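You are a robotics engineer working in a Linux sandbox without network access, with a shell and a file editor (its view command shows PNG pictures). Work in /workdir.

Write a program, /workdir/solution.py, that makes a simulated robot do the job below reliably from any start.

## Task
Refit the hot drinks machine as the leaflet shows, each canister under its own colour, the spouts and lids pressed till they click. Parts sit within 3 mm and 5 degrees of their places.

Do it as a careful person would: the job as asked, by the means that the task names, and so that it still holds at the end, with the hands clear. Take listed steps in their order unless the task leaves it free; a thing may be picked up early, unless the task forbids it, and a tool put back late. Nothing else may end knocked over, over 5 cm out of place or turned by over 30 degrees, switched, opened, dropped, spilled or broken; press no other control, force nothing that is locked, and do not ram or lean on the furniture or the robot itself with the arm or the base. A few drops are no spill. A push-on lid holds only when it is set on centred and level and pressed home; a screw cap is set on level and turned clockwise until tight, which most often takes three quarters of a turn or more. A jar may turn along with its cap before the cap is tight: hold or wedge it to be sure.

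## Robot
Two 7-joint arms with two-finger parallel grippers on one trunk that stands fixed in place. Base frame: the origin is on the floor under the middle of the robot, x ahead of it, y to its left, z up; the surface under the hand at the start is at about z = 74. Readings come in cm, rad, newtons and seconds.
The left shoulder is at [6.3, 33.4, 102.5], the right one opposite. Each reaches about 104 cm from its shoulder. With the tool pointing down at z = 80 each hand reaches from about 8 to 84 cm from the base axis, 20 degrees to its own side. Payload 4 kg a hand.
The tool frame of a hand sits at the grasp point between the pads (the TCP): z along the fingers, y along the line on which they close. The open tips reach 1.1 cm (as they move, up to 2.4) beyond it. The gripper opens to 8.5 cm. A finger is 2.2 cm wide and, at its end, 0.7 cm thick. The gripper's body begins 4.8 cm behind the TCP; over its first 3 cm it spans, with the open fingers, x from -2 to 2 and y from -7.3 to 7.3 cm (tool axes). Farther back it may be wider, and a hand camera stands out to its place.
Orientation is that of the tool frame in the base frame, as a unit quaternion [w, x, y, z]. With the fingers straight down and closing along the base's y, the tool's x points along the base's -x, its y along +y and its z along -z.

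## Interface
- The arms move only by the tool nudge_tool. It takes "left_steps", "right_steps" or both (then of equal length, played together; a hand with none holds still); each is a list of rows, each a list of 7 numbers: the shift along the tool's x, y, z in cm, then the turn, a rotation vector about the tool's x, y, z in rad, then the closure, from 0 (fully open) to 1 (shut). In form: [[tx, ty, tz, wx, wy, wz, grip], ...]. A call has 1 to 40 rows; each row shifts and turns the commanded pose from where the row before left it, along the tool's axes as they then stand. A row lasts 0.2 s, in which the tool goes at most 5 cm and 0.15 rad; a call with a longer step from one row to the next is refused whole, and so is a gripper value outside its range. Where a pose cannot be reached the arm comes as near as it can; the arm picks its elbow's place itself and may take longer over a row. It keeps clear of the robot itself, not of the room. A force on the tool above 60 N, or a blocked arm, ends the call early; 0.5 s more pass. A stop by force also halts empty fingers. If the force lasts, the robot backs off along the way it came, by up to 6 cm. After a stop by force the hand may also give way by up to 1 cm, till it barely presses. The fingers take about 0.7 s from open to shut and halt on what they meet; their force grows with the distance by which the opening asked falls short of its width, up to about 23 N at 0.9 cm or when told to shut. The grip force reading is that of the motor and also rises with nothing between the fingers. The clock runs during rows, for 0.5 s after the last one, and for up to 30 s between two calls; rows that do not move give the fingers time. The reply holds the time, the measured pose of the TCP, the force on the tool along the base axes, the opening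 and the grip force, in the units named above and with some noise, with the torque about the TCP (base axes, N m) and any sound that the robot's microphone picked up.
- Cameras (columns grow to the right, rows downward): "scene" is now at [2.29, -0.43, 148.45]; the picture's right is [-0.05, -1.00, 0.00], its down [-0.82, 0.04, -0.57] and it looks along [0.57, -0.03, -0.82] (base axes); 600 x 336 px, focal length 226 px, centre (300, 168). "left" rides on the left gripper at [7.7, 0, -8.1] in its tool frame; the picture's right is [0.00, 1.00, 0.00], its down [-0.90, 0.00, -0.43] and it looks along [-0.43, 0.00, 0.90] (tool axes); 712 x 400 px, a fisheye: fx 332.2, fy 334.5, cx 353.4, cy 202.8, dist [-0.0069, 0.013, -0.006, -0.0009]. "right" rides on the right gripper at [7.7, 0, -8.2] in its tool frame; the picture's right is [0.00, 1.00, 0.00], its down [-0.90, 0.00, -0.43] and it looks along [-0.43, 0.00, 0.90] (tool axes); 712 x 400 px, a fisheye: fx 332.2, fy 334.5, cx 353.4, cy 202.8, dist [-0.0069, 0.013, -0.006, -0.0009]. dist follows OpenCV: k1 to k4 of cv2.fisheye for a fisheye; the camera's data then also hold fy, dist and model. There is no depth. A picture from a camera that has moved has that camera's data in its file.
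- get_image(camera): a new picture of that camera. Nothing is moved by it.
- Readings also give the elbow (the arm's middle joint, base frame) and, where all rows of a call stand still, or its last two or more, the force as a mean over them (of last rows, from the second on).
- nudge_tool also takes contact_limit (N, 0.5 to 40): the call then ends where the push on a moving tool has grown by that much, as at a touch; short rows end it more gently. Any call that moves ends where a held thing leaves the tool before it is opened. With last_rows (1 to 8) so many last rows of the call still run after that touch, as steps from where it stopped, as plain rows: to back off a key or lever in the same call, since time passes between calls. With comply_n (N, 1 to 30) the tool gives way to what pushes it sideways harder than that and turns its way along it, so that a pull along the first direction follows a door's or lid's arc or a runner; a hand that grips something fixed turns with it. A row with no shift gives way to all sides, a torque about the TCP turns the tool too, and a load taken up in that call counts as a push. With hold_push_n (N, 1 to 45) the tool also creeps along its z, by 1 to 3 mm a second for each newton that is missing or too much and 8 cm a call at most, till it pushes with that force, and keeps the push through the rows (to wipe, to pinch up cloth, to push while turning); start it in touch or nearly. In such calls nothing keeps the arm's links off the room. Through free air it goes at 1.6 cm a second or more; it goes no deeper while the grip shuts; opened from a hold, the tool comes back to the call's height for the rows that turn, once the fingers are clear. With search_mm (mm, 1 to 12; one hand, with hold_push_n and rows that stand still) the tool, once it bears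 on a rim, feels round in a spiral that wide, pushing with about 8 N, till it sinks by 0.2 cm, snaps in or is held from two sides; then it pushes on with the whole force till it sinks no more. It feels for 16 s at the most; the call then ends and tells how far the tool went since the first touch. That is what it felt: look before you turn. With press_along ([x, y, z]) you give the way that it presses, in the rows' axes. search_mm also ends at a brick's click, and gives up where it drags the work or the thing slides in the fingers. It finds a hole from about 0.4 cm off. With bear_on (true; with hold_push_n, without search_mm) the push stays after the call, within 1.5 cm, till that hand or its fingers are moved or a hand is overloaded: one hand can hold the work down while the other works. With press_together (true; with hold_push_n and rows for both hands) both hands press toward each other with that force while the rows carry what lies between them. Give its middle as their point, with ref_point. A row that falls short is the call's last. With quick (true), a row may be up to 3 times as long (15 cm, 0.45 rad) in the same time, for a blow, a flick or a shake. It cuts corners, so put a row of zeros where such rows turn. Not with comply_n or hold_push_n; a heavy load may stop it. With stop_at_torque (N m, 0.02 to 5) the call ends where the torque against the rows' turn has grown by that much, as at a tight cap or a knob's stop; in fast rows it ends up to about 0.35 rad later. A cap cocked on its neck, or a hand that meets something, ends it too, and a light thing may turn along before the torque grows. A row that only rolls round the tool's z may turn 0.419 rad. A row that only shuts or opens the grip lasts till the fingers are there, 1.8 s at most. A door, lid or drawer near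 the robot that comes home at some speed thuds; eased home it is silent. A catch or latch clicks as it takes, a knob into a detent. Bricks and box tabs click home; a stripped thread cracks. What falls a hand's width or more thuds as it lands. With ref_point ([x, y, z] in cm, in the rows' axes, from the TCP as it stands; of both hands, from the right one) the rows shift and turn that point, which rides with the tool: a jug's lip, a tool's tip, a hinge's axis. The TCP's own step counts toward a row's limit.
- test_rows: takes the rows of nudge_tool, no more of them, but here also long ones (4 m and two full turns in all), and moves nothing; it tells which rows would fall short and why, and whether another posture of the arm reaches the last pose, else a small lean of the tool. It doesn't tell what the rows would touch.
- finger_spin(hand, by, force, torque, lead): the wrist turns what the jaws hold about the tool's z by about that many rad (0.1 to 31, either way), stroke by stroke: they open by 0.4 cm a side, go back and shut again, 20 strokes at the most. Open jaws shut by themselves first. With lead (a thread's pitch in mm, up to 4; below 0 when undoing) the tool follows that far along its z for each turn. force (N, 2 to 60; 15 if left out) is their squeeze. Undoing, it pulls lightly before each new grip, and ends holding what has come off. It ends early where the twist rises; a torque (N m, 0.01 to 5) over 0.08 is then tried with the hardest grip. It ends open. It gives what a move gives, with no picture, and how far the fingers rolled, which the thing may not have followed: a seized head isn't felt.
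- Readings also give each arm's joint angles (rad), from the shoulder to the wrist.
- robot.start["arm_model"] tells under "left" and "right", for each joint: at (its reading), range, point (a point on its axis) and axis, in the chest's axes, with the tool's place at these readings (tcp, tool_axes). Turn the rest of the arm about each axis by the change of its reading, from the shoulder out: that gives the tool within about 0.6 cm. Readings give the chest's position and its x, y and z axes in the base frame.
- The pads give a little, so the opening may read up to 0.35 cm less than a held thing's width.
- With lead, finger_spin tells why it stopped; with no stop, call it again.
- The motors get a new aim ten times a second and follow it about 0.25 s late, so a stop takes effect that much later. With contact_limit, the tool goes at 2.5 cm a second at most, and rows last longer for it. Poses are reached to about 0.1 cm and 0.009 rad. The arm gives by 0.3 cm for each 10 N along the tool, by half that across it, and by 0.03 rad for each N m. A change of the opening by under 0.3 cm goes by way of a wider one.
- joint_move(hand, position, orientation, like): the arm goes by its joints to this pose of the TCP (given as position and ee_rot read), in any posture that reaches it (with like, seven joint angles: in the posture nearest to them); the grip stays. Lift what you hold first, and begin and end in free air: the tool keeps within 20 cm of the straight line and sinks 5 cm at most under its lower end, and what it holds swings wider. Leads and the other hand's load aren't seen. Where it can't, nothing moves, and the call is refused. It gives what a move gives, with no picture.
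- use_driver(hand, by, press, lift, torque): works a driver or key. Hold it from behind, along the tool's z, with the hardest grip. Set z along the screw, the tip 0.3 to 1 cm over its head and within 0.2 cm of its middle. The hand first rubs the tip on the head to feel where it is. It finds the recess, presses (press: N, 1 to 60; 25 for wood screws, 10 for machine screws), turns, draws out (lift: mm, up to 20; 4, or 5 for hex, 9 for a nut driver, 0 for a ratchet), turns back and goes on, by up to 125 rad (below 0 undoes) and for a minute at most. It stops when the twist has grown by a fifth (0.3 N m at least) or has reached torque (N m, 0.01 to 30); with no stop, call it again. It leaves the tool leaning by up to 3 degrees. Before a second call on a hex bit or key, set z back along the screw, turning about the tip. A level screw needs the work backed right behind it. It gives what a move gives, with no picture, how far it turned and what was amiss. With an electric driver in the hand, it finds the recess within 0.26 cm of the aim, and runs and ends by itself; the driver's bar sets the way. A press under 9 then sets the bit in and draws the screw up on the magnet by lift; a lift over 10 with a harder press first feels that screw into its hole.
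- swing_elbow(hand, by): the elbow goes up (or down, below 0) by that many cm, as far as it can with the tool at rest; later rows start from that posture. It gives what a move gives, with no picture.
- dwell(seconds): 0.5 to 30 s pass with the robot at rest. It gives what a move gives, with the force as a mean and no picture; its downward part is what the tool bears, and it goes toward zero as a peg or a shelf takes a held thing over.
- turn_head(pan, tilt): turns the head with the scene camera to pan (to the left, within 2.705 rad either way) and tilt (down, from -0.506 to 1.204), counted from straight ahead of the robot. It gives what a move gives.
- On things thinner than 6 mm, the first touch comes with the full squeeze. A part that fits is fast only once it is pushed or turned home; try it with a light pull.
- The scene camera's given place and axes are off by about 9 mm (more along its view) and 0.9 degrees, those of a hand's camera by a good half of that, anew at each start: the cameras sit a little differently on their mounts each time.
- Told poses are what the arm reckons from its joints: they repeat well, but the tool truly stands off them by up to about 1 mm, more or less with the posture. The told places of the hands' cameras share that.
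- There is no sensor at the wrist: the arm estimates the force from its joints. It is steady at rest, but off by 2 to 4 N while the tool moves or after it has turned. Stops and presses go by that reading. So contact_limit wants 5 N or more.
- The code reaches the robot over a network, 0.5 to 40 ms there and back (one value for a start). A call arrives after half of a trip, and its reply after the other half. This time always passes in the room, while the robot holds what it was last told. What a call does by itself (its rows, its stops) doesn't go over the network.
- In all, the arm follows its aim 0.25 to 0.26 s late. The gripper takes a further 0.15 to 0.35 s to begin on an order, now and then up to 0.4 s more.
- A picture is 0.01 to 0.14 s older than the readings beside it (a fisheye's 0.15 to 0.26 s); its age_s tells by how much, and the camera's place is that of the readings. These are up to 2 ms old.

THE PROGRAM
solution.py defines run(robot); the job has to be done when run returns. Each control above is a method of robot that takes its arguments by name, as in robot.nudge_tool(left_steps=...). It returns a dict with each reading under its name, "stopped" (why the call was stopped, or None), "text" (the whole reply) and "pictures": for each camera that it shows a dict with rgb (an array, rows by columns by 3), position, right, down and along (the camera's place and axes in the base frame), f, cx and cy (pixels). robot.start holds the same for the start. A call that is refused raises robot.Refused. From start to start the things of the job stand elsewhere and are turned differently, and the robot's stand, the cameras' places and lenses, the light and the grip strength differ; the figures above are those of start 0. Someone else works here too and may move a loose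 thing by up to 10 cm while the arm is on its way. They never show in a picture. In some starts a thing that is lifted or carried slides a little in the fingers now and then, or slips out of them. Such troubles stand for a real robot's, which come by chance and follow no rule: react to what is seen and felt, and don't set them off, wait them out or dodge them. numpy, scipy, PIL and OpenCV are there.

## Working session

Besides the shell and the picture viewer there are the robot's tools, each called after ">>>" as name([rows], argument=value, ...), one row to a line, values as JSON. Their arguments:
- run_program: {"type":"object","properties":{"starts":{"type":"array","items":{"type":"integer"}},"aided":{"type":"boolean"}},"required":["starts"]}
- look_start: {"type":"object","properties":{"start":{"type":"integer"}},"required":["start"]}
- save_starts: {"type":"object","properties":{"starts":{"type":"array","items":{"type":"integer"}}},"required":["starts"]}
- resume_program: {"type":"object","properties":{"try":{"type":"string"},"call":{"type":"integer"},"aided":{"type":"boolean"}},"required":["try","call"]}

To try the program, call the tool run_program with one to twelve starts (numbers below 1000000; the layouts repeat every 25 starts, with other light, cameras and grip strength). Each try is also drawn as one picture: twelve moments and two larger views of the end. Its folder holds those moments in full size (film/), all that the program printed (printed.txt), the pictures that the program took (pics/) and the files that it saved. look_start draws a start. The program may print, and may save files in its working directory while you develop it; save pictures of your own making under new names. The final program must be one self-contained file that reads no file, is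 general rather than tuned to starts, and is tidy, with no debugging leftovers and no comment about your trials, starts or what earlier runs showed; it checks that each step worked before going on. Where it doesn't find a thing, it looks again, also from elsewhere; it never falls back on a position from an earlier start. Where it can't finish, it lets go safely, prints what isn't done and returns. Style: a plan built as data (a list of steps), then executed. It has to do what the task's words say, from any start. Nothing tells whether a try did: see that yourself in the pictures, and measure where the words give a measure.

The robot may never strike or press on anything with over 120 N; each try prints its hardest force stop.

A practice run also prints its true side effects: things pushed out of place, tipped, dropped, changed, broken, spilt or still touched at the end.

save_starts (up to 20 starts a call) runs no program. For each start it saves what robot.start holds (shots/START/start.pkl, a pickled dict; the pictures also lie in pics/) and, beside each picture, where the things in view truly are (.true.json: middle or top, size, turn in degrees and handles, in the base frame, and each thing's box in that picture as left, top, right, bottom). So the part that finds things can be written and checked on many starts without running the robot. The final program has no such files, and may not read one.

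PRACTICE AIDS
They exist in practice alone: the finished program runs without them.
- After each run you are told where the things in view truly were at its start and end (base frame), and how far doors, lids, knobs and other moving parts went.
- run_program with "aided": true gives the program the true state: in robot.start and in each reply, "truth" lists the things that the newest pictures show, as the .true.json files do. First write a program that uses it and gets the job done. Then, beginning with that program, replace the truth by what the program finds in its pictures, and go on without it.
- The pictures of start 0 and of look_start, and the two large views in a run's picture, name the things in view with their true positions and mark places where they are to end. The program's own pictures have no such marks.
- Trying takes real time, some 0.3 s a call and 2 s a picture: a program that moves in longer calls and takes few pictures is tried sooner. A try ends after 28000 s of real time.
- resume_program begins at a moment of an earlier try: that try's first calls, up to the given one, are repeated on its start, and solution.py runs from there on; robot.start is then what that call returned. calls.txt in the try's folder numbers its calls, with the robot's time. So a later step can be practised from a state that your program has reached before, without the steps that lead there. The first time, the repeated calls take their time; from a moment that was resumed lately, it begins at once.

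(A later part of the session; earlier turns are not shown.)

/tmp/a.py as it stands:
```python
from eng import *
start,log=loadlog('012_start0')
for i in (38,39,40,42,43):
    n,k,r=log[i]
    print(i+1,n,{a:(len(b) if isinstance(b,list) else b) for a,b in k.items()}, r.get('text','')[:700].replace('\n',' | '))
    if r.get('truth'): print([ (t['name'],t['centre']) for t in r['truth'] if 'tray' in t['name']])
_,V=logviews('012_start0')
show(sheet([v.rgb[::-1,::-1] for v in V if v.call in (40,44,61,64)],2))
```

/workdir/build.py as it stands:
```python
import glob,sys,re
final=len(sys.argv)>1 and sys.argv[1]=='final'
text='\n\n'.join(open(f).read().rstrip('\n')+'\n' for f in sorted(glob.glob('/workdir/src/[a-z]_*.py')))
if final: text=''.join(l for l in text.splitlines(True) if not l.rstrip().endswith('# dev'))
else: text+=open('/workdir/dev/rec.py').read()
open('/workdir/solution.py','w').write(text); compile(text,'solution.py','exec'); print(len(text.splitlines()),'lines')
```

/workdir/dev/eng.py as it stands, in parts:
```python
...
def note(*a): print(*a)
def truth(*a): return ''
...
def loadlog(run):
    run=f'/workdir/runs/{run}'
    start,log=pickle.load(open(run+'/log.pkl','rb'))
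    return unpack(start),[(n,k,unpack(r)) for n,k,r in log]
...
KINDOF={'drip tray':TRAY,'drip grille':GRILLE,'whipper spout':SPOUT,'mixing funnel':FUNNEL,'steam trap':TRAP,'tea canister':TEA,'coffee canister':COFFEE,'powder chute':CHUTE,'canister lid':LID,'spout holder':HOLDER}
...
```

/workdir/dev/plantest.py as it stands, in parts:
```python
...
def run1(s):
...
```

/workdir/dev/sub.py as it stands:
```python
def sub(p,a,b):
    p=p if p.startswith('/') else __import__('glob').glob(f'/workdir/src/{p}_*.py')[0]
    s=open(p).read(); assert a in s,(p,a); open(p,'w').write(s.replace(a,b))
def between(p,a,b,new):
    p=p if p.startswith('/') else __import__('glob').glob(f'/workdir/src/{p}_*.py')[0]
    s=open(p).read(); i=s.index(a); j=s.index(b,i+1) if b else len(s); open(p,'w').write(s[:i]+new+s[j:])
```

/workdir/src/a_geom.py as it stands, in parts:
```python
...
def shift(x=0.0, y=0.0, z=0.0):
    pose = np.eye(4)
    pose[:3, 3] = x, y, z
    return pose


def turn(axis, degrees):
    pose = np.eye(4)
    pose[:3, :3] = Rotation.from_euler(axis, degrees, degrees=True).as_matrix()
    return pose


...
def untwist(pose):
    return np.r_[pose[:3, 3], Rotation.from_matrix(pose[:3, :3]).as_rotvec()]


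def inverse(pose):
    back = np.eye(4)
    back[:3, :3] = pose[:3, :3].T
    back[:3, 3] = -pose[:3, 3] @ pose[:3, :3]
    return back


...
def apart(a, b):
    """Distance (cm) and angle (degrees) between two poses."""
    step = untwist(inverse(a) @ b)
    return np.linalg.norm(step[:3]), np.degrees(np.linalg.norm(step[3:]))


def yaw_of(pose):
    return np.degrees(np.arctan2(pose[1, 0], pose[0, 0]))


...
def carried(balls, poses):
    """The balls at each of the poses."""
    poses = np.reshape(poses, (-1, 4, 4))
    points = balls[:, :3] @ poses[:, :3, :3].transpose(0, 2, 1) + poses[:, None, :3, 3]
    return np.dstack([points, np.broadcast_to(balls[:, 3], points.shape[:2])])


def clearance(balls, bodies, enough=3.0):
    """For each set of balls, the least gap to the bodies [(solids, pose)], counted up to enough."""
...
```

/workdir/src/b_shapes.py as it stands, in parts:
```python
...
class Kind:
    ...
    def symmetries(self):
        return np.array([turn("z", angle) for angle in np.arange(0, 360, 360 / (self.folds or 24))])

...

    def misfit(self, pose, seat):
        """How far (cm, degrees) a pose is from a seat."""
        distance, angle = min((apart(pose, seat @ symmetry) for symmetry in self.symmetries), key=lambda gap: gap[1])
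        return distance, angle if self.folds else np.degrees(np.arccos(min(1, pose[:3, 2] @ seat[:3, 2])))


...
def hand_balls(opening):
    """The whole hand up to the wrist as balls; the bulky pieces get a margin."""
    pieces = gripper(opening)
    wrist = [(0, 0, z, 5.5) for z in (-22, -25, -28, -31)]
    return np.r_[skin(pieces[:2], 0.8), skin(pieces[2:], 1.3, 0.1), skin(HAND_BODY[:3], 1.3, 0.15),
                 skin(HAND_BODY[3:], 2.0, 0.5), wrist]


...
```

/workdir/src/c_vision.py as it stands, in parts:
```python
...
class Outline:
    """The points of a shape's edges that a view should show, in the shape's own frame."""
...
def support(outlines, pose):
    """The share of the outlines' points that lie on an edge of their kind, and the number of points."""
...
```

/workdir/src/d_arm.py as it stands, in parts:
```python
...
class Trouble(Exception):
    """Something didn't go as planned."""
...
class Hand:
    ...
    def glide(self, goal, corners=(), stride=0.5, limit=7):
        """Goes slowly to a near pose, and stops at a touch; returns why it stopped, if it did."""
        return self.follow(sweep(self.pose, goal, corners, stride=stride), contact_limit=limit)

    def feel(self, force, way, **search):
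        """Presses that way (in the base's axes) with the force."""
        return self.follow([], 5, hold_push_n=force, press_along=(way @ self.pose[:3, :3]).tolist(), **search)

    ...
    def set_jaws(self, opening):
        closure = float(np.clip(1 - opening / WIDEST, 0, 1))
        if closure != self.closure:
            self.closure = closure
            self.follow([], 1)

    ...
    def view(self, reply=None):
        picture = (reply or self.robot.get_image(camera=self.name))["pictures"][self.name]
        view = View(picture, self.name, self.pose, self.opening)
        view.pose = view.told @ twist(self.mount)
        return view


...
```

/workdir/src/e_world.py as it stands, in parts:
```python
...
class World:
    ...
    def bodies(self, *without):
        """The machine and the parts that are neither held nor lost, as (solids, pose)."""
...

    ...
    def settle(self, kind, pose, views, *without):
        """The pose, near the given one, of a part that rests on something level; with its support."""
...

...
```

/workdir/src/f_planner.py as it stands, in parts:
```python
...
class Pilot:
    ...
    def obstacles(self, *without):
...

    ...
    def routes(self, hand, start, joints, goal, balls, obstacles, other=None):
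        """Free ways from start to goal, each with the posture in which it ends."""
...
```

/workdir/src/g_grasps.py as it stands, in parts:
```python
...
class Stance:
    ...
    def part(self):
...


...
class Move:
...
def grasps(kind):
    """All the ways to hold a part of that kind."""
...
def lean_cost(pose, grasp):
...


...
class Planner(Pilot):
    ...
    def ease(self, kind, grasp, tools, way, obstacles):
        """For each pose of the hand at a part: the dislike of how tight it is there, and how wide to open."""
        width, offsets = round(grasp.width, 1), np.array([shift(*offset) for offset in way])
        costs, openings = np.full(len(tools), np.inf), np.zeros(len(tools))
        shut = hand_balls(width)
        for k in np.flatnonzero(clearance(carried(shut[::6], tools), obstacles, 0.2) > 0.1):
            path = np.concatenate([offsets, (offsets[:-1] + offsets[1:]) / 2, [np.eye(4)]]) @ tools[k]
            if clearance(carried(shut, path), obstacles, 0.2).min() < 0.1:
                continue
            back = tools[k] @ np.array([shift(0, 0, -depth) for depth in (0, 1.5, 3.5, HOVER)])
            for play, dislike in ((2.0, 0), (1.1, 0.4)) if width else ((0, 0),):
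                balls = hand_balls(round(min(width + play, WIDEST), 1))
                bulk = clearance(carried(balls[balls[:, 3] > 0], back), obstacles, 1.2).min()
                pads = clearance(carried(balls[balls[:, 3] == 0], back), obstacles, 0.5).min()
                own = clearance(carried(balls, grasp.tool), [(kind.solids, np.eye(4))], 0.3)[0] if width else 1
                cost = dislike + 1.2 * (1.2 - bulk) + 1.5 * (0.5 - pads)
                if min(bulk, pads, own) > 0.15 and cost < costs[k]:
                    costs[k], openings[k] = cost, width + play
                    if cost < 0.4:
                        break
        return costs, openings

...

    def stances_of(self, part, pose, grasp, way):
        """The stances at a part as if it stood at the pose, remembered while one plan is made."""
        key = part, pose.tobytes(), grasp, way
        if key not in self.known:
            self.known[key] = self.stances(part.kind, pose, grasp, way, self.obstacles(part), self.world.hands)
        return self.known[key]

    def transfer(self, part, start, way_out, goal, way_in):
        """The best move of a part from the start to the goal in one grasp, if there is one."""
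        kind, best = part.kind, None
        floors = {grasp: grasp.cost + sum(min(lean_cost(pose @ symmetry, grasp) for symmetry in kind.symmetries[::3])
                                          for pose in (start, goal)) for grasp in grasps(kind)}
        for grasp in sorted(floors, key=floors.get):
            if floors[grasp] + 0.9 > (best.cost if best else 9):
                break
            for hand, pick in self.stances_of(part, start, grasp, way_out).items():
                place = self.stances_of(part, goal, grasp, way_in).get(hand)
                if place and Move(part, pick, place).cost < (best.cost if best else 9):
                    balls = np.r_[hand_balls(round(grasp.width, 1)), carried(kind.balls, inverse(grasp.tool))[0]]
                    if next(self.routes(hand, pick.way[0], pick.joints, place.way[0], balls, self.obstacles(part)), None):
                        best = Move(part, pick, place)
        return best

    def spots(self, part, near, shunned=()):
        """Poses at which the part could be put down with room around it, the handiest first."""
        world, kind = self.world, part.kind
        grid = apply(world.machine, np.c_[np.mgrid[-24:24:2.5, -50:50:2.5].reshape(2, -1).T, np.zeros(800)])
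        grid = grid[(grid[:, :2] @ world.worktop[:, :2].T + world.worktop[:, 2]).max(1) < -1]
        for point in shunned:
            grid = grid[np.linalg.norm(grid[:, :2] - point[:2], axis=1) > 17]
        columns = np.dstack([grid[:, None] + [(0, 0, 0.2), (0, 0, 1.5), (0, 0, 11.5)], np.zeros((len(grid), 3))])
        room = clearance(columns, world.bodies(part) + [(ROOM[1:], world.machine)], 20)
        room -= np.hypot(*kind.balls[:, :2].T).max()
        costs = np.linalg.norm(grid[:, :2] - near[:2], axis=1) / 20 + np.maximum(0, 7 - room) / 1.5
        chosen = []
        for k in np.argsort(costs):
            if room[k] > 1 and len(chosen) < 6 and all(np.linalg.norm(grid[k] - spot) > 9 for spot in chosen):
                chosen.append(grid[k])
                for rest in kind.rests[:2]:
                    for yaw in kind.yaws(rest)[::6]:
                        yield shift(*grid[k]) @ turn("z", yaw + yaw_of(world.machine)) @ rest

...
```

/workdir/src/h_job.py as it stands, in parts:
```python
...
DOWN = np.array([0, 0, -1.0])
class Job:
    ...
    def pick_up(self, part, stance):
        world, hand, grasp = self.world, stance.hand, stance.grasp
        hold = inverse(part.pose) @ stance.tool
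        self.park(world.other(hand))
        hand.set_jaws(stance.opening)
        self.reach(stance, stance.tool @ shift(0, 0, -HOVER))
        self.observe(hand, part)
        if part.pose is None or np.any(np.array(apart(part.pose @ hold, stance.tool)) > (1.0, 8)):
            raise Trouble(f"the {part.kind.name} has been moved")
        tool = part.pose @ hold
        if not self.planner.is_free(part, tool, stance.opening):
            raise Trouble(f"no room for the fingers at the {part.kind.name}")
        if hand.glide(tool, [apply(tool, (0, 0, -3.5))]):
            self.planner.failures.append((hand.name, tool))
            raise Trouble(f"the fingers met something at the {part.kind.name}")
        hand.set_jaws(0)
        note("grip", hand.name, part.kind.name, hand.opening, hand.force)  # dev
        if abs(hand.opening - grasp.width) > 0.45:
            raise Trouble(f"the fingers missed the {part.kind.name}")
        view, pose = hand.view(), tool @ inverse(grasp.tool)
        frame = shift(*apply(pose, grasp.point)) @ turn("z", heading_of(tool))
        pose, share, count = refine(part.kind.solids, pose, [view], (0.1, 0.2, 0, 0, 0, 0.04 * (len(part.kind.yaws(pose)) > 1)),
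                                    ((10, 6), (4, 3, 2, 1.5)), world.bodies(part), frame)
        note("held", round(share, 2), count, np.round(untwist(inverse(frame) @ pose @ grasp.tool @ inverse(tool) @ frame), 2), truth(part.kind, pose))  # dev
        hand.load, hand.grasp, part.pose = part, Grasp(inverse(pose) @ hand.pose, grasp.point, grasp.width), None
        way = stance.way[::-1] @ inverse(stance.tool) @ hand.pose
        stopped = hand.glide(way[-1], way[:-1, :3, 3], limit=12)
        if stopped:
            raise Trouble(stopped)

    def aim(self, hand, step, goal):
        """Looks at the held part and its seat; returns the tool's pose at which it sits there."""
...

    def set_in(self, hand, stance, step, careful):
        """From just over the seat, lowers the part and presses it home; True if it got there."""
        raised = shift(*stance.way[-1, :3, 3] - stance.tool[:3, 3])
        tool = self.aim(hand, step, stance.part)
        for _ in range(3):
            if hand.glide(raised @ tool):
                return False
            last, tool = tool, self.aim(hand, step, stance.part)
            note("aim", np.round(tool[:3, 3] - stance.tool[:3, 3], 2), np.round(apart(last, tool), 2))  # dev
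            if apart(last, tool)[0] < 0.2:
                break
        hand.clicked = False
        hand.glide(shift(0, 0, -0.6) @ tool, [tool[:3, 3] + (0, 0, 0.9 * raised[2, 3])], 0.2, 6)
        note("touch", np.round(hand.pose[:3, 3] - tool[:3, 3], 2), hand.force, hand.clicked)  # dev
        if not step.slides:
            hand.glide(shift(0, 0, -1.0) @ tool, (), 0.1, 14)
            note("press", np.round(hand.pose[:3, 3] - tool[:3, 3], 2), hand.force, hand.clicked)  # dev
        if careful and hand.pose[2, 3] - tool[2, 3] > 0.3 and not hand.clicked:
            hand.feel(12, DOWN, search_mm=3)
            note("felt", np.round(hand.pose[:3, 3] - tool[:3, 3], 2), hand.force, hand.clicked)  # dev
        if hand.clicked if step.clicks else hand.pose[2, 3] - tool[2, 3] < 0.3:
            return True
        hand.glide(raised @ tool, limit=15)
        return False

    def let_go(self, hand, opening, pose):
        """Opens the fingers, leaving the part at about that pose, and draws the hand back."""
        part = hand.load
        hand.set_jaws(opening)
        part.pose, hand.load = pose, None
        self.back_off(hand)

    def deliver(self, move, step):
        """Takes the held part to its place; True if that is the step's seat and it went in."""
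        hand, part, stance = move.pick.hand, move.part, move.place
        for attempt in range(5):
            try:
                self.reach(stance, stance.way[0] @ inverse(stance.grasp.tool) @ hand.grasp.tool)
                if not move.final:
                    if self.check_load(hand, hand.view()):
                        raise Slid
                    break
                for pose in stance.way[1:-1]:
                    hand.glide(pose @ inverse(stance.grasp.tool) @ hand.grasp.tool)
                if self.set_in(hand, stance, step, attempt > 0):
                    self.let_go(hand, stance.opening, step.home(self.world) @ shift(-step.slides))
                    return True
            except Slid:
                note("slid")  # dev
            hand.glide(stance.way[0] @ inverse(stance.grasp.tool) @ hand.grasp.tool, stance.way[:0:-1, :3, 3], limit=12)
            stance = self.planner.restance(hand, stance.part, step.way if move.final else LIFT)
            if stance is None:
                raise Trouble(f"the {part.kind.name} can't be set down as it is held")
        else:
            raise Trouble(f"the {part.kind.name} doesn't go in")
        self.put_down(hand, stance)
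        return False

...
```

View /tmp/v.png

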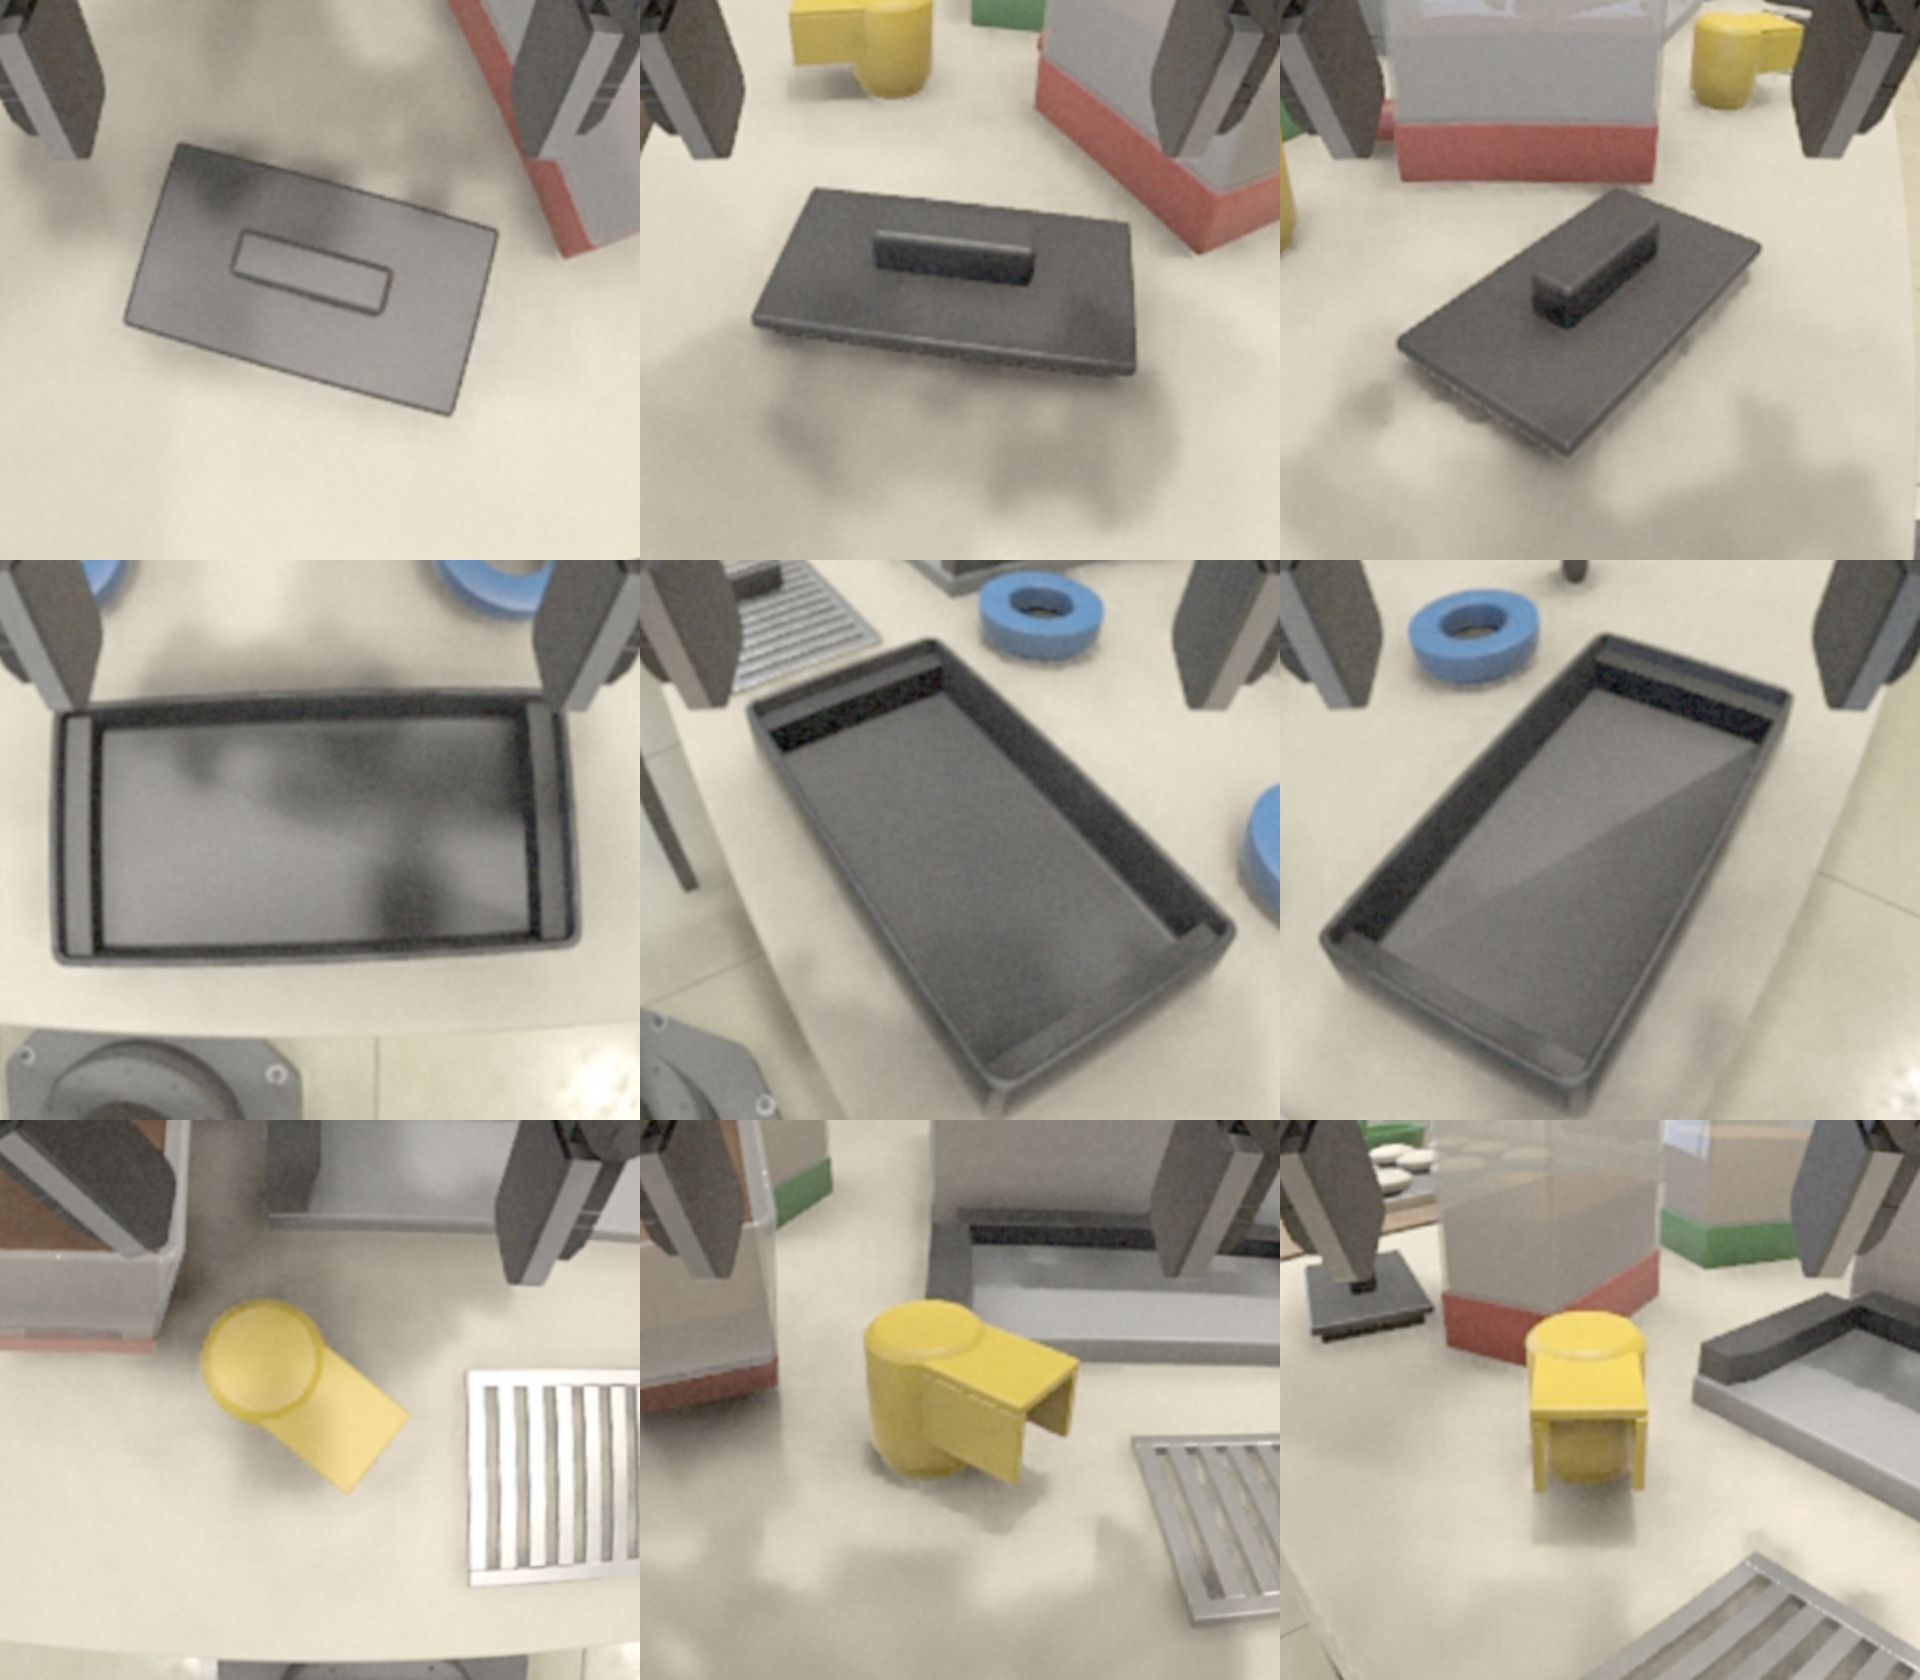

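```bash
cd /workdir/dev; echo $PYTHONPATH; cat > /workdir/dev/py <<'E'
#!/bin/bash
cd /workdir/dev; OMP_NUM_THREADS=1 PYTHONPATH=$PYTHONPATH:/workdir/dev exec python3 "$@"
E
chmod +x py; ./py /tmp/a.py
```

```text
39 nudge_tool {'right_steps': 19} time_s: 79.8 | left_position: [28.02, 65.97, 110.07] | left_ee_rot: [0.001, 0.847, 0.531, 0.003] | left_force: [-1.2, -1.8, 1.1] | left_mean force: [-1.19, -1.77, 0.75] | left_ft_torque: [0.49, -0.27, -0.02] | left_grip_width: 8.53 | left_grip_force: 0.1 | left_joint angles: [-0.269, 0.255, 0.956, 1.485, -0.213, 1.506, 0.101] | left_elbow: [16.5, 36.69, 143.09] | right_position: [41.08, -23.87, 84.02] | right_ee_rot: [0.001, 0.695, 0.719, 0.001] | right_force: [1.5, -2.2, 1.6] | right_mean force: [1.64, -2.05, 0.74] | right_ft_torque: [0.48, -0.14, 0.09] | right_grip_width: 2.33 | right_grip_force: 0.0 | right_joint angles: [0.354, 0.438, 0.134, 2.087, -0.098, 0.62, 1.452] | right_elbow: [22.99, -27.31, 140.62] | right joints al
[('drip tray', [37.2, -23.9, 75.3])]
40 get_image {'camera': 'right'} taken
[('drip tray', [37.2, -23.9, 75.3])]
41 nudge_tool {'right_steps': 16, 'contact_limit': 7} time_s: 83.1 | left_position: [28.02, 65.97, 110.07] | left_ee_rot: [0.001, 0.847, 0.531, 0.003] | left_force: [-1.8, -1.7, 0.3] | left_ft_torque: [0.5, -0.32, 0.01] | left_grip_width: 8.53 | left_grip_force: 0.0 | left_joint angles: [-0.269, 0.255, 0.956, 1.485, -0.213, 1.506, 0.101] | left_elbow: [16.5, 36.69, 143.09] | right_position: [41.1, -23.72, 78.93] | right_ee_rot: [0.001, 0.695, 0.719, 0.0] | right_force: [-1.9, 0.1, 1.7] | right_ft_torque: [-0.06, -0.14, -0.06] | right_grip_width: 2.35 | right_grip_force: 0.1 | right_joint angles: [0.328, 0.56, 0.098, 2.126, -0.113, 0.459, 1.463] | right_elbow: [27.39, -26.29, 138.1] | right joints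 allow a turn about the tool's z of: [5.585, -2.793] | chest position: [-0.0, -0.0, 1
[('drip tray', [35.9, -32.8, 75.3])]
43 nudge_tool {'right_steps': 32} time_s: 93.2 | left_position: [28.03, 65.97, 110.06] | left_ee_rot: [0.001, 0.847, 0.531, 0.003] | left_force: [-1.9, -2.0, 0.4] | left_mean force: [-2.02, -2.09, 0.57] | left_ft_torque: [0.57, -0.26, -0.14] | left_grip_width: 8.53 | left_grip_force: 0.1 | left_joint angles: [-0.269, 0.255, 0.956, 1.485, -0.213, 1.506, 0.101] | left_elbow: [16.5, 36.69, 143.09] | right_position: [41.11, -23.7, 84.02] | right_ee_rot: [-0.001, 0.719, -0.695, 0.0] | right_force: [-2.1, -1.2, -0.8] | right_mean force: [-1.79, -1.41, -0.51] | right_ft_torque: [0.16, -0.25, -0.01] | right_grip_width: 2.33 | right_grip_force: 0.2 | right_joint angles: [0.857, 0.546, 0.838, 2.1, -0.602, 0.749, -1.169] | right_elbow: [21.1, -16.7, 138.2] | right joints a
[('drip tray', [35.9, -32.8, 75.3])]
44 get_image {'camera': 'right'} taken
[('drip tray', [35.9, -32.8, 75.3])]
```

View /tmp/v.png

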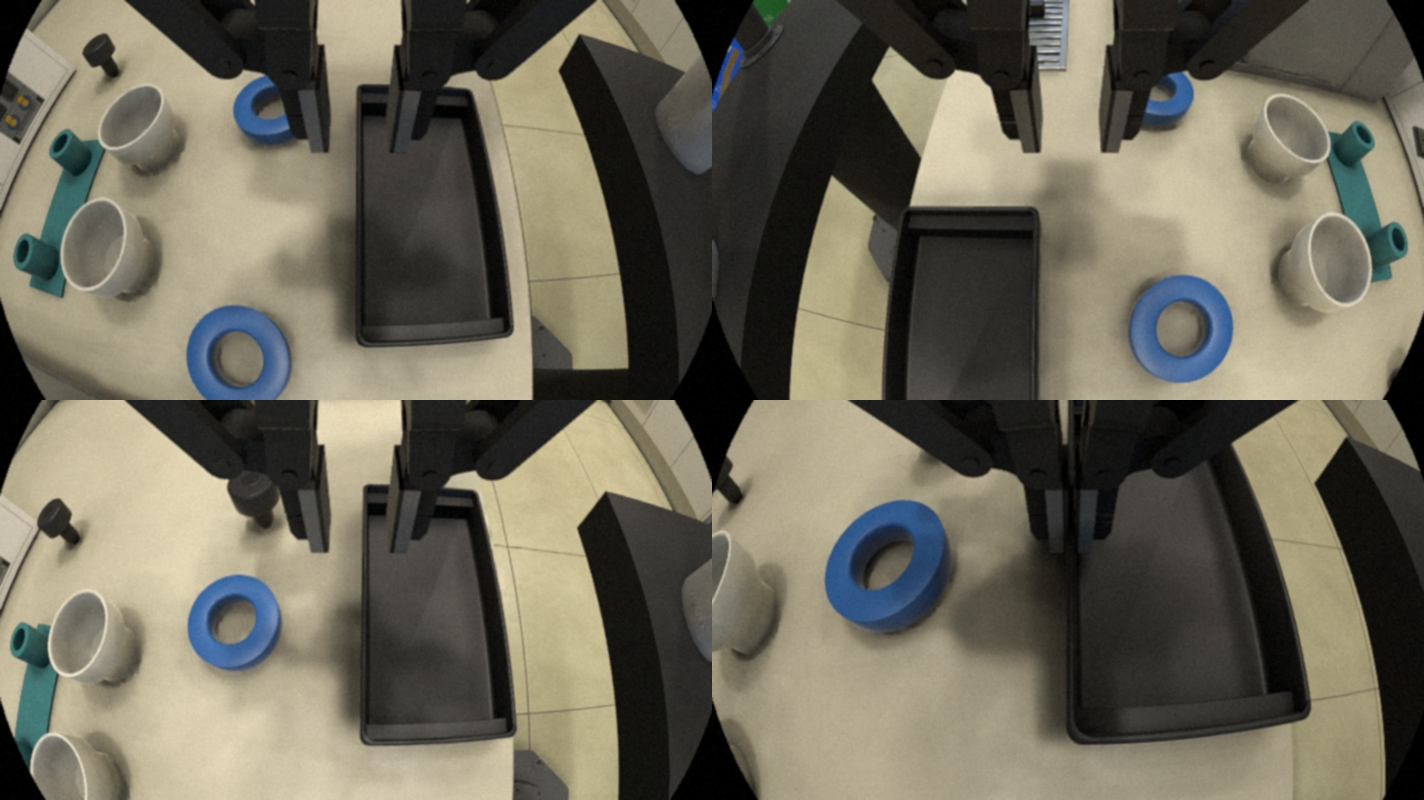

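```bash
cd /workdir/dev; cat > /tmp/a.py <<'E'
from eng import *
for run in ('012_start0','012_start2'):
  start,log=loadlog(run)
  for i,(n,k,r) in enumerate(log):
    if isinstance(r,dict) and r.get('stopped'): print(i+1,n,k.get('contact_limit'),r['stopped'],'|',r.get('heard'))
  last={}
  for i,(n,k,r) in enumerate(log):
    if isinstance(r,dict):
      for t in r.get('truth') or []:
        if t['name'] in KINDOF:
          key=t['name']; L=last.setdefault(key,[])
          if not any(np.linalg.norm(np.subtract(c,t['centre']))<0.5 for c in L):
            if i>36: print('  new',i+1,key,t['centre'],t['tilt'])
            L.append(t['centre'])
print(log[40][2]['text'])
E
./py /tmp/a.py
```

```text
41 nudge_tool 7 stopped in row 13 (right hand): the force on the tool changed by as much as was asked; the commanded pose now lies on the row's line, as far along as the tool got | None
74 nudge_tool 6 stopped in row 9 (right hand): the force on the tool changed by as much as was asked; the commanded pose now lies on the row's line, as far along as the tool got | None
82 nudge_tool 6 stopped in row 9 (right hand): the force on the tool changed by as much as was asked; the commanded pose now lies on the row's line, as far along as the tool got | None
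83 nudge_tool None stopped in row 5 (right hand): it sank and bears again, or is held from two sides; the commanded pose is now the measured one | None
93 nudge_tool 8 stopped in row 18 (right hand): the force on the tool changed by as much as was asked; the commanded pose now lies on the row's line, as far along as the tool got | None
116 nudge_tool 6 stopped in row 9 (left hand): the force on the tool changed by as much as was asked; the commanded pose now lies on the row's line, as far along as the tool got | None
117 nudge_tool 14 stopped in row 14 (left hand): the force on the tool changed by as much as was asked; the commanded pose now lies on the row's line, as far along as the tool got | None
  new 41 drip tray [35.9, -32.8, 75.3] 0
  new 65 drip tray [35.8, -32.7, 81.3] 0
  new 68 drip tray [44.7, 0.0, 82.7] 8
  new 70 drip tray [45.7, 0.1, 78.4] 8
  new 74 drip tray [46.0, -0.1, 77.4] 9
  new 83 drip tray [46.0, -0.1, 76.8] 13
  new 84 drip tray [46.7, 0.0, 76.5] 1
  new 93 drip tray [49.7, -0.1, 76.5] 0
  new 109 drip grille [36.8, -4.4, 80.9] 0
  new 111 drip grille [43.3, 0.0, 81.6] 0
  new 112 drip grille [46.9, -0.1, 79.8] 0
  new 114 drip grille [49.9, -0.2, 79.4] 2
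  new 116 drip grille [50.0, 0.0, 78.8] 2
55 nudge_tool 6 stopped in row 11 (right hand): the force on the tool changed by as much as was asked; the commanded pose now lies on the row's line, as far along as the tool got | None
56 nudge_tool None stopped in row 5 (right hand): it sank and bears again, or is held from two sides; the commanded pose is now the measured one | None
64 nudge_tool 8 stopped in row 19 (right hand): the force on the tool changed by as much as was asked; the commanded pose now lies on the row's line, as far along as the tool got | None
84 nudge_tool 6 stopped in row 10 (right hand): the force on the tool changed by as much as was asked; the commanded pose now lies on the row's line, as far along as the tool got | None
85 nudge_tool 14 stopped in row 10 (right hand): the force on the tool changed by as much as was asked; the commanded pose now lies on the row's line, as far along as the tool got | None
169 nudge_tool 6 stopped in row 12 (right hand): the force on the tool changed by as much as was asked; the commanded pose now lies on the row's line, as far along as the tool got | None
170 nudge_tool 14 stopped in row 11 (right hand): the force on the tool changed by as much as was asked; the commanded pose now lies on the row's line, as far along as the tool got | None
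  new 45 drip tray [27.5, -8.6, 81.3] 0
  new 47 drip tray [34.4, 15.1, 82.6] 8
  new 53 drip tray [35.7, 15.2, 78.2] 10
  new 55 drip tray [36.0, 15.2, 77.2] 12
  new 57 drip tray [36.7, 15.0, 76.5] 0
  new 64 drip tray [39.7, 15.0, 76.5] 0
  new 77 drip grille [28.5, 10.7, 81.0] 0
  new 79 drip grille [33.3, 15.0, 81.6] 0
  new 80 drip grille [36.8, 15.0, 79.7] 0
  new 82 drip grille [39.9, 14.9, 79.4] 1
  new 84 drip grille [39.9, 15.0, 78.5] 6
  new 93 powder chute [26.6, 25.1, 75.6] 90
  new 93 drip grille [31.7, 15.0, 75.6] 10
  new 160 drip grille [31.7, 15.1, 81.5] 10
  new 162 drip grille [33.1, 15.0, 82.2] 10
  new 163 drip grille [36.6, 15.1, 80.3] 10
  new 165 drip grille [40.0, 15.0, 80.1] 10
taken
```

```bash
cd /workdir; cut -c1-230 runs/012_start2/notes.txt | grep -v -E "calibrate|found|register|base" | sed -n 1,200p | awk 'NR>22' | head -50; sed -n 85,100p runs/012_start2/calls.txt
```

```text
 111 #47 travel right 26 [0.11 0.11] None
 111 #48 load drip tray 98 firm 0.50 [-0.02 -0.07  0.01  0.01 -0.    0.02] loose 0.81 [-0.3  -0.14 -0.24  0.04 -0.03  0.  ] ERR 0.05 -0.15 0.05 yaw -0 tilt 8
 111 #48 slid
 117 #51 travel right 1 [0.12 0.3 ] None
 117 #52 load drip tray 105 firm 0.76 [-0.    0.03  0.   -0.   -0.   -0.  ] loose 0.75 [ 0.03  0.03 -0.02  0.   -0.01 -0.  ] ERR 0.03 -0.14 0.09 yaw -1 tilt 11
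 120 #54 load drip tray 85 firm 0.79 [ 0.  0. -0. -0. -0. -0.] loose 0.79 [ 0.05  0.02 -0.09  0.01 -0.04 -0.  ] ERR -0.03 -0.15 0.12 yaw -1 tilt 10
 120 #54 aim [-0.04 -0.17 -0.02] [0.04 0.13]
 122 #55 touch [ 0.   -0.04  0.58] [0.1 0.8 1. ] False
 127 #56 felt [-0.03 -0.19 -0.06] [-1.7 -0.5  1.2] False
 130 #59 inspect drip tray 177 level 0.61 [-3.09 -0.09  0.    0.    0.    0.05] free 0.66 [-3.07 -0.05 -0.05  0.02 -0.02  0.05] ERR -0.09 -0.05 0.04 yaw 1 tilt 0
 136 #62 travel right 16 [0.03 0.13] None
 144 #64 pushed [-0.06  0.04 -0.03] [-1.3 -0.4 -1.4]
 150 #68 inspect drip tray 124 level 0.75 [ 0.12 -0.02  0.    0.    0.    0.  ] free 0.91 [ 0.17 -0.06 -0.11  0.01  0.02  0.01] ERR 0.20 -0.05 -0.08 yaw 0 tilt 0
 150 #68 move grille right True 3.7 -6/40 0/40 0.9 2.9 2.9
 153 #69 posture [ 0.864  0.813 -0.744  1.597  1.012  1.101  1.133] [1.325 0.674 0.045 1.616 0.435 0.802 1.549]
 158 #72 travel right 4 [0.15 0.24] None
 158 #73 observe grille 0.94 122 [ 0.05  0.08  0.    0.    0.   -0.01] ERR -0.02 0.05 0.04 yaw -0 tilt 0
 164 #75 grip right grille 0.99 [-1.1 -1.2  0.3]
 164 #76 held 0.77 104 [-0.01  0.11  0.    0.   -0.   -0.  ] ERR -0.02 0.06 0.04 yaw -0 tilt 0
 169 #79 travel right 6 [0.05 0.46] None
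 172 #81 load grille 94 firm 0.71 [ 0.02  0.01  0.   -0.    0.    0.  ] loose 0.67 [ 0.06 -0.09 -0.07 -0.01  0.01 -0.01] ERR 0.01 0.06 0.08 yaw -0 tilt 0
 174 #83 load grille 96 firm 0.74 [-0.    0.02  0.   -0.    0.   -0.  ] loose 0.69 [ 0.11  0.01 -0.03 -0.    0.04 -0.01] ERR 0.04 0.05 -0.01 yaw -0 tilt 1
 174 #83 aim [ 0.22 -0.16 -0.06] [0.09 0.39]
 177 #84 touch [-0.07  0.05  0.38] [0.2 1.3 0.9] False
 180 #85 press [-0.07 -0.02  0.38] [ 0.5 -1.4  0.9] False
 187 #89 travel right 1 [0.05 0.29] None
 189 #91 load grille 97 firm 0.46 [ 0.   -0.   -0.   -0.   -0.01  0.02] loose 0.59 [-0.05 -0.1   0.08 -0.03 -0.08 -0.02] ERR 0.07 -0.02 -0.09 yaw 2 tilt 6
 189 #91 slid
 195 #92 TROUBLE the grille can't be set down as it is held
 197 #94 moved? chute 0.12 66 [27.7 26.4 74. ] False
 204 #97 travel right 24 [0.24 0.36] None
 209 #99 travel left 18 [0.02 0.12] None
 218 #102 travel left 37 [0.1  0.28] None
 223 #105 travel left 13 [0.06 0.47] None
 227 #108 travel left 13 [0.05 0.18] None
 227 #109 move grille right True 3.8 0/40 0/40 0.9 2.9 2.9
 233 #111 travel left 14 [0.18 0.11] None
 234 #112 posture [-0.143  0.312  1.166  1.482 -0.288  1.531  2.007] [-0.983  0.2   -0.001  1.457 -0.001  1.48   1.687]
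 245 #115 travel right 28 [0.19 0.15] None
 245 #116 observe grille 0.47 94 [ 0.19 -0.17  0.    0.    0.   -0.04] ERR 0.33 0.03 -0.56 yaw -3 tilt 10
 245 #116 moved? grille 0.47 94 [31.8 15.2 74. ] False
 245 #116 moved? chute 0.06 66 [27.7 26.4 74. ] False
 245 #116 TROUBLE the grille has been moved
 245 #116 posture [ 1.075  1.004 -0.852  1.707  1.428  1.442  0.599] [1.632 0.795 0.093 1.731 0.9   0.85  0.878]
 256 #119 travel right 26 [0.18 0.36] None
 256 #119 posture [-0.339  0.232  0.841  1.489 -0.173  1.496 -1.36 ] [-0.986  0.194 -0.001  1.468  0.001  1.477 -1.553]
 262 #122 travel left 7 [0.1  0.33] None
 262 #123 posture [-0.812 -0.049 -0.559  1.859 -0.023  1.319 -2.878] [-0.219 -0.055 -0.002  1.872  0.003  1.32  -2.92 ]
 273 #126 travel left 37 [0.09 0.41] None
 277 #129 travel left 13 [0.06 0.31] None
85 179.5 s nudge_tool
86 181.0 s nudge_tool
87 185.3 s nudge_tool
88 185.4 s test_rows
89 186.8 s nudge_tool
90 189.3 s nudge_tool
91 189.3 s get_image
92 194.9 s nudge_tool
93 196.7 s nudge_tool
94 196.7 s get_image
95 197.2 s get_image
96 198.3 s test_rows
97 204.3 s nudge_tool
98 204.4 s test_rows
99 209.1 s nudge_tool
100 209.2 s get_image
```

View /workdir/runs/012_start2/film.png

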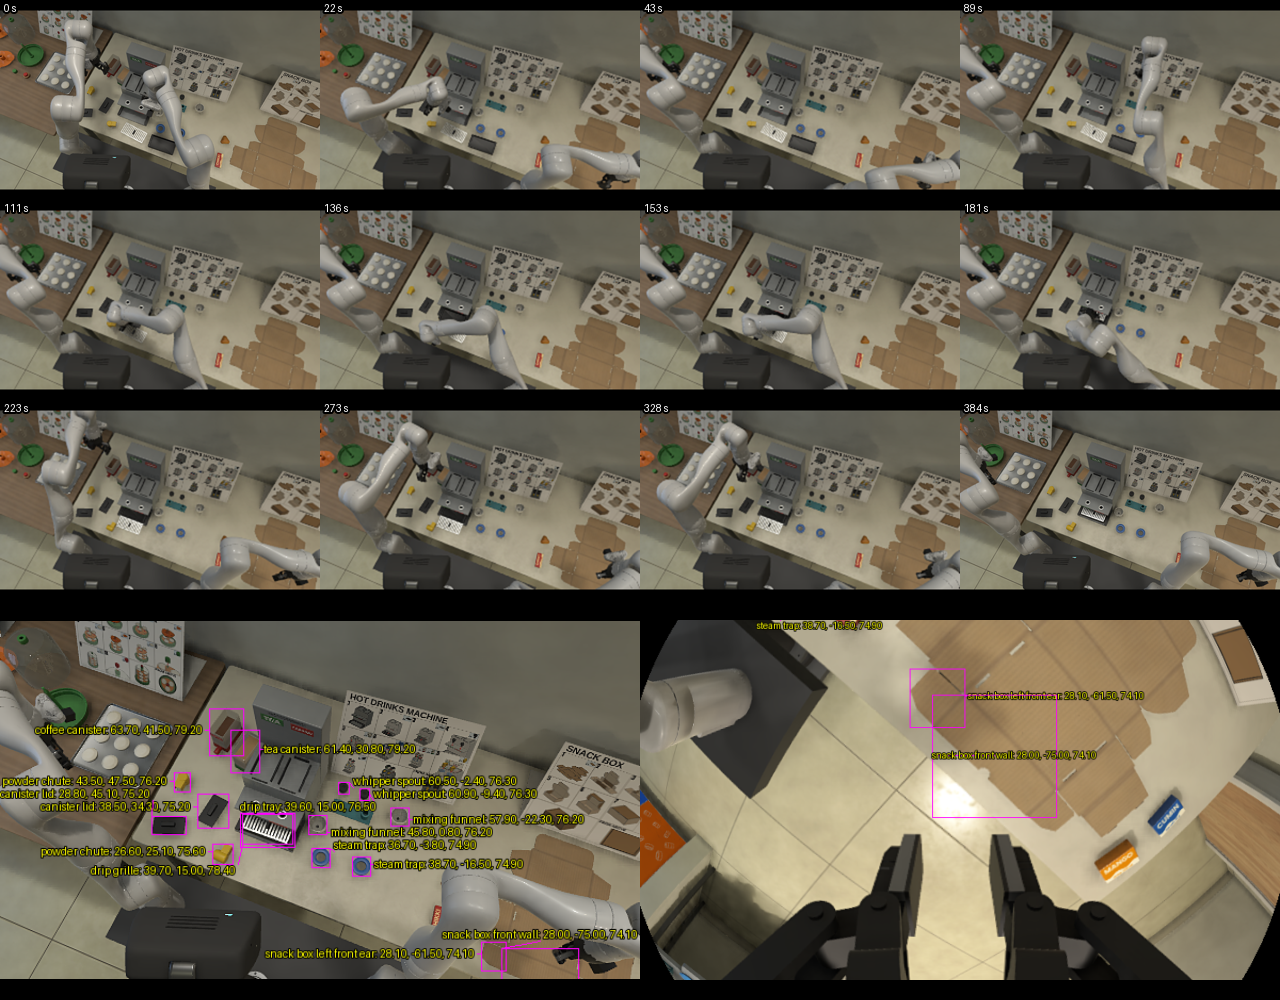

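```bash
cd /workdir/dev; cat > /tmp/e.py <<'E'
from sub import *
# planner: own check only for the wide opening; evaluate the remembered end first
sub('g','''                own = clearance(carried(balls, grasp.tool), [(kind.solids, np.eye(4))], 0.3)[0] if width else 1
''','''                own = clearance(carried(balls, grasp.tool), [(kind.solids, np.eye(4))], 0.3)[0] if play > 1.5 else 1
''')
between('g','    def transfer(','    def spots(','''    def transfer(self, part, start, way_out, goal, way_in, limit=9.0):
        """The best move of a part from the start to the goal in one grasp, if one costs less than the limit."""
        kind, best, blocked = part.kind, None, 0
        floors = {grasp: grasp.cost + sum(min(lean_cost(pose @ symmetry, grasp) for symmetry in kind.symmetries[::3])
                                          for pose in (start, goal)) for grasp in grasps(kind)}
        ends = [(start, way_out), (goal, way_in)]
        known, new = ends if start is part.pose else ends[::-1]
        for grasp in sorted(floors, key=floors.get):
            if floors[grasp] + 0.9 > limit or blocked > 3:
                break
            for hand, first in self.stances_of(part, *known, grasp).items():
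                second = first.cost + grasp.cost < limit and self.stances_of(part, *new, grasp).get(hand)
                move = second and (Move(part, first, second) if start is part.pose else Move(part, second, first))
                if move and move.cost < limit:
                    balls = np.r_[hand_balls(round(grasp.width, 1)), carried(kind.balls, inverse(grasp.tool))[0]]
                    if next(self.routes(hand, move.pick.way[0], move.pick.joints, move.place.way[0], balls,
                                        self.obstacles(part)), None):
                        best, limit = move, move.cost - 0.15
                    else:
                        blocked += 1
        return best

''')
sub('g','def stances_of(self, part, pose, grasp, way):','def stances_of(self, part, pose, way, grasp):')
E
./py /tmp/e.py; cat > /tmp/p.py <<'E'
import cProfile,pstats,sys
sys.argv=['x']
from plantest import *
cProfile.run('print(run1(21))','/tmp/prof')
pstats.Stats('/tmp/prof').sort_stats('cumtime').print_stats(22)
E
./py /tmp/p.py | cut -c1-150
```

```text
21: ASIDE tea c l -118/0>180/0 w5.5 g0.0 c1.4 123s; [163s]
Wed Dec 23 09:23:13 2026    /tmp/prof

         92735693 function calls (92733677 primitive calls) in 162.756 seconds

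   Ordered by: cumulative time
   List reduced from 362 to 22 due to restriction <22>

   ncalls  tottime  percall  cumtime  percall filename:lineno(function)
        1    0.000    0.000  162.805  162.805 {built-in method builtins.exec}
        1    0.000    0.000  162.805  162.805 <string>:1(<module>)
        1    0.000    0.000  162.804  162.804 /workdir/dev/plantest.py:11(run1)
       15    0.002    0.000  162.797   10.853 /workdir/src/g_grasps.py:230(plan)
       31    0.047    0.002  148.608    4.794 /workdir/src/g_grasps.py:141(transfer)
        1    0.000    0.000   94.858   94.858 /workdir/src/g_grasps.py:182(put_aside)
     2392    0.305    0.000   93.160    0.039 /workdir/src/g_grasps.py:110(stances)
     4882    0.027    0.000   85.329    0.017 /workdir/src/g_grasps.py:134(stances_of)
    18219   23.625    0.001   76.167    0.004 /workdir/src/a_geom.py:167(clearance)
     4854    7.762    0.002   68.592    0.014 /workdir/src/d_arm.py:34(solve)
       66    0.001    0.000   62.225    0.943 {built-in method builtins.next}
      116    0.225    0.002   62.225    0.536 /workdir/src/f_planner.py:51(routes)
     2688    0.092    0.000   60.890    0.023 /workdir/src/d_arm.py:83(guess)
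   440252    0.230    0.000   46.046    0.000 {built-in method builtins.all}
     8975    0.054    0.000   45.694    0.005 /workdir/src/f_planner.py:68(<genexpr>)
    52767   13.360    0.000   45.230    0.001 /workdir/src/d_arm.py:19(forward)
  4346232   32.630    0.000   32.630    0.000 {method 'reduce' of 'numpy.ufunc' objects}
     2392    0.333    0.000   27.026    0.011 /workdir/src/g_grasps.py:88(ease)
  1531571    0.910    0.000   25.459    0.000 {method 'max' of 'numpy.ndarray' objects}
```

```bash
cd /workdir/dev; cat > /tmp/e.py <<'E'
from sub import *
sub('b','''    def misfit(self, pose, seat):''','''    def rested(self, pose, table):
        """The way of lying on the table that is nearest to the pose."""
        rest = max(self.rests, key=lambda rest: rest[2, :3] @ pose[2, :3])
        level = pose @ inverse(rest)
        return shift(*level[:2, 3], table) @ turn("z", yaw_of(level)) @ rest

    def misfit(self, pose, seat):''')
between('h','    def set_in(','    def let_go(','''    def set_in(self, hand, stance, step):
        """From just over the seat, lowers the part and presses it home; True if it got there."""
        raised = shift(*stance.way[-1, :3, 3] - stance.tool[:3, 3])
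        tool = self.aim(hand, step, stance.part)
        for _ in range(3):
            if hand.glide(raised @ tool):
                return False
            last, tool = tool, self.aim(hand, step, stance.part)
            note("aim", np.round(tool[:3, 3] - stance.tool[:3, 3], 2), np.round(apart(last, tool), 2))  # dev
            if apart(last, tool)[0] < 0.2:
                break
        hand.clicked = False
        hand.glide(shift(0, 0, -0.6) @ tool, [tool[:3, 3] + (0, 0, 0.9 * raised[2, 3])], 0.2, 6)
        note("touch", np.round(hand.pose[:3, 3] - tool[:3, 3], 2), hand.force, hand.clicked)  # dev
        if hand.pose[2, 3] - tool[2, 3] > 0.25 and not hand.clicked:
            hand.feel(10, DOWN, search_mm=3)
            note("felt", np.round(hand.pose[:3, 3] - tool[:3, 3], 2), hand.force, hand.clicked)  # dev
        if step.clicks:
            hand.glide(shift(0, 0, -1.0) @ hand.pose, (), 0.1, 14)
            note("press", np.round(hand.pose[:3, 3] - tool[:3, 3], 2), hand.force, hand.clicked)  # dev
        if hand.clicked if step.clicks else hand.pose[2, 3] - tool[2, 3] < 0.25:
            return True
        hand.glide(raised @ tool, limit=15)
        return False

''')
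sub('h','if self.set_in(hand, stance, step, attempt > 0):','if self.set_in(hand, stance, step):')
sub('h','for attempt in range(5):','for _ in range(5):')
sub('h','''        part = hand.load
        self.let_go(hand, stance.opening, stance.part)
''','''        part = hand.load
        self.let_go(hand, stance.opening, part.kind.rested(stance.part, self.world.table))
''')
sub('h','''        hand.set_jaws(0)
        note("grip"''','''        if support([Outline(part.kind.solids, part.pose, hand.view(), world.bodies(part))], part.pose)[0] < 0.25:
            note("gone?")  # dev
        hand.set_jaws(0)
        note("grip"''')
sub('h','''        if support([Outline(part.kind.solids, part.pose, hand.view(), world.bodies(part))], part.pose)[0] < 0.25:
            note("gone?")  # dev
''','''        pose, share, count = world.settle(part.kind, part.pose, [hand.view()], part)
        note("close", round(share, 2), count, np.round(untwist(inverse(part.pose) @ pose), 2), truth(part.kind, pose))  # dev
        if share < 0.35 or apart(pose, part.pose)[0] > 0.6:
            raise Trouble(f"the {part.kind.name} has been moved")
''')
E
./py /tmp/e.py; cd ..; python3 build.py
```

```text
1741 lines
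```

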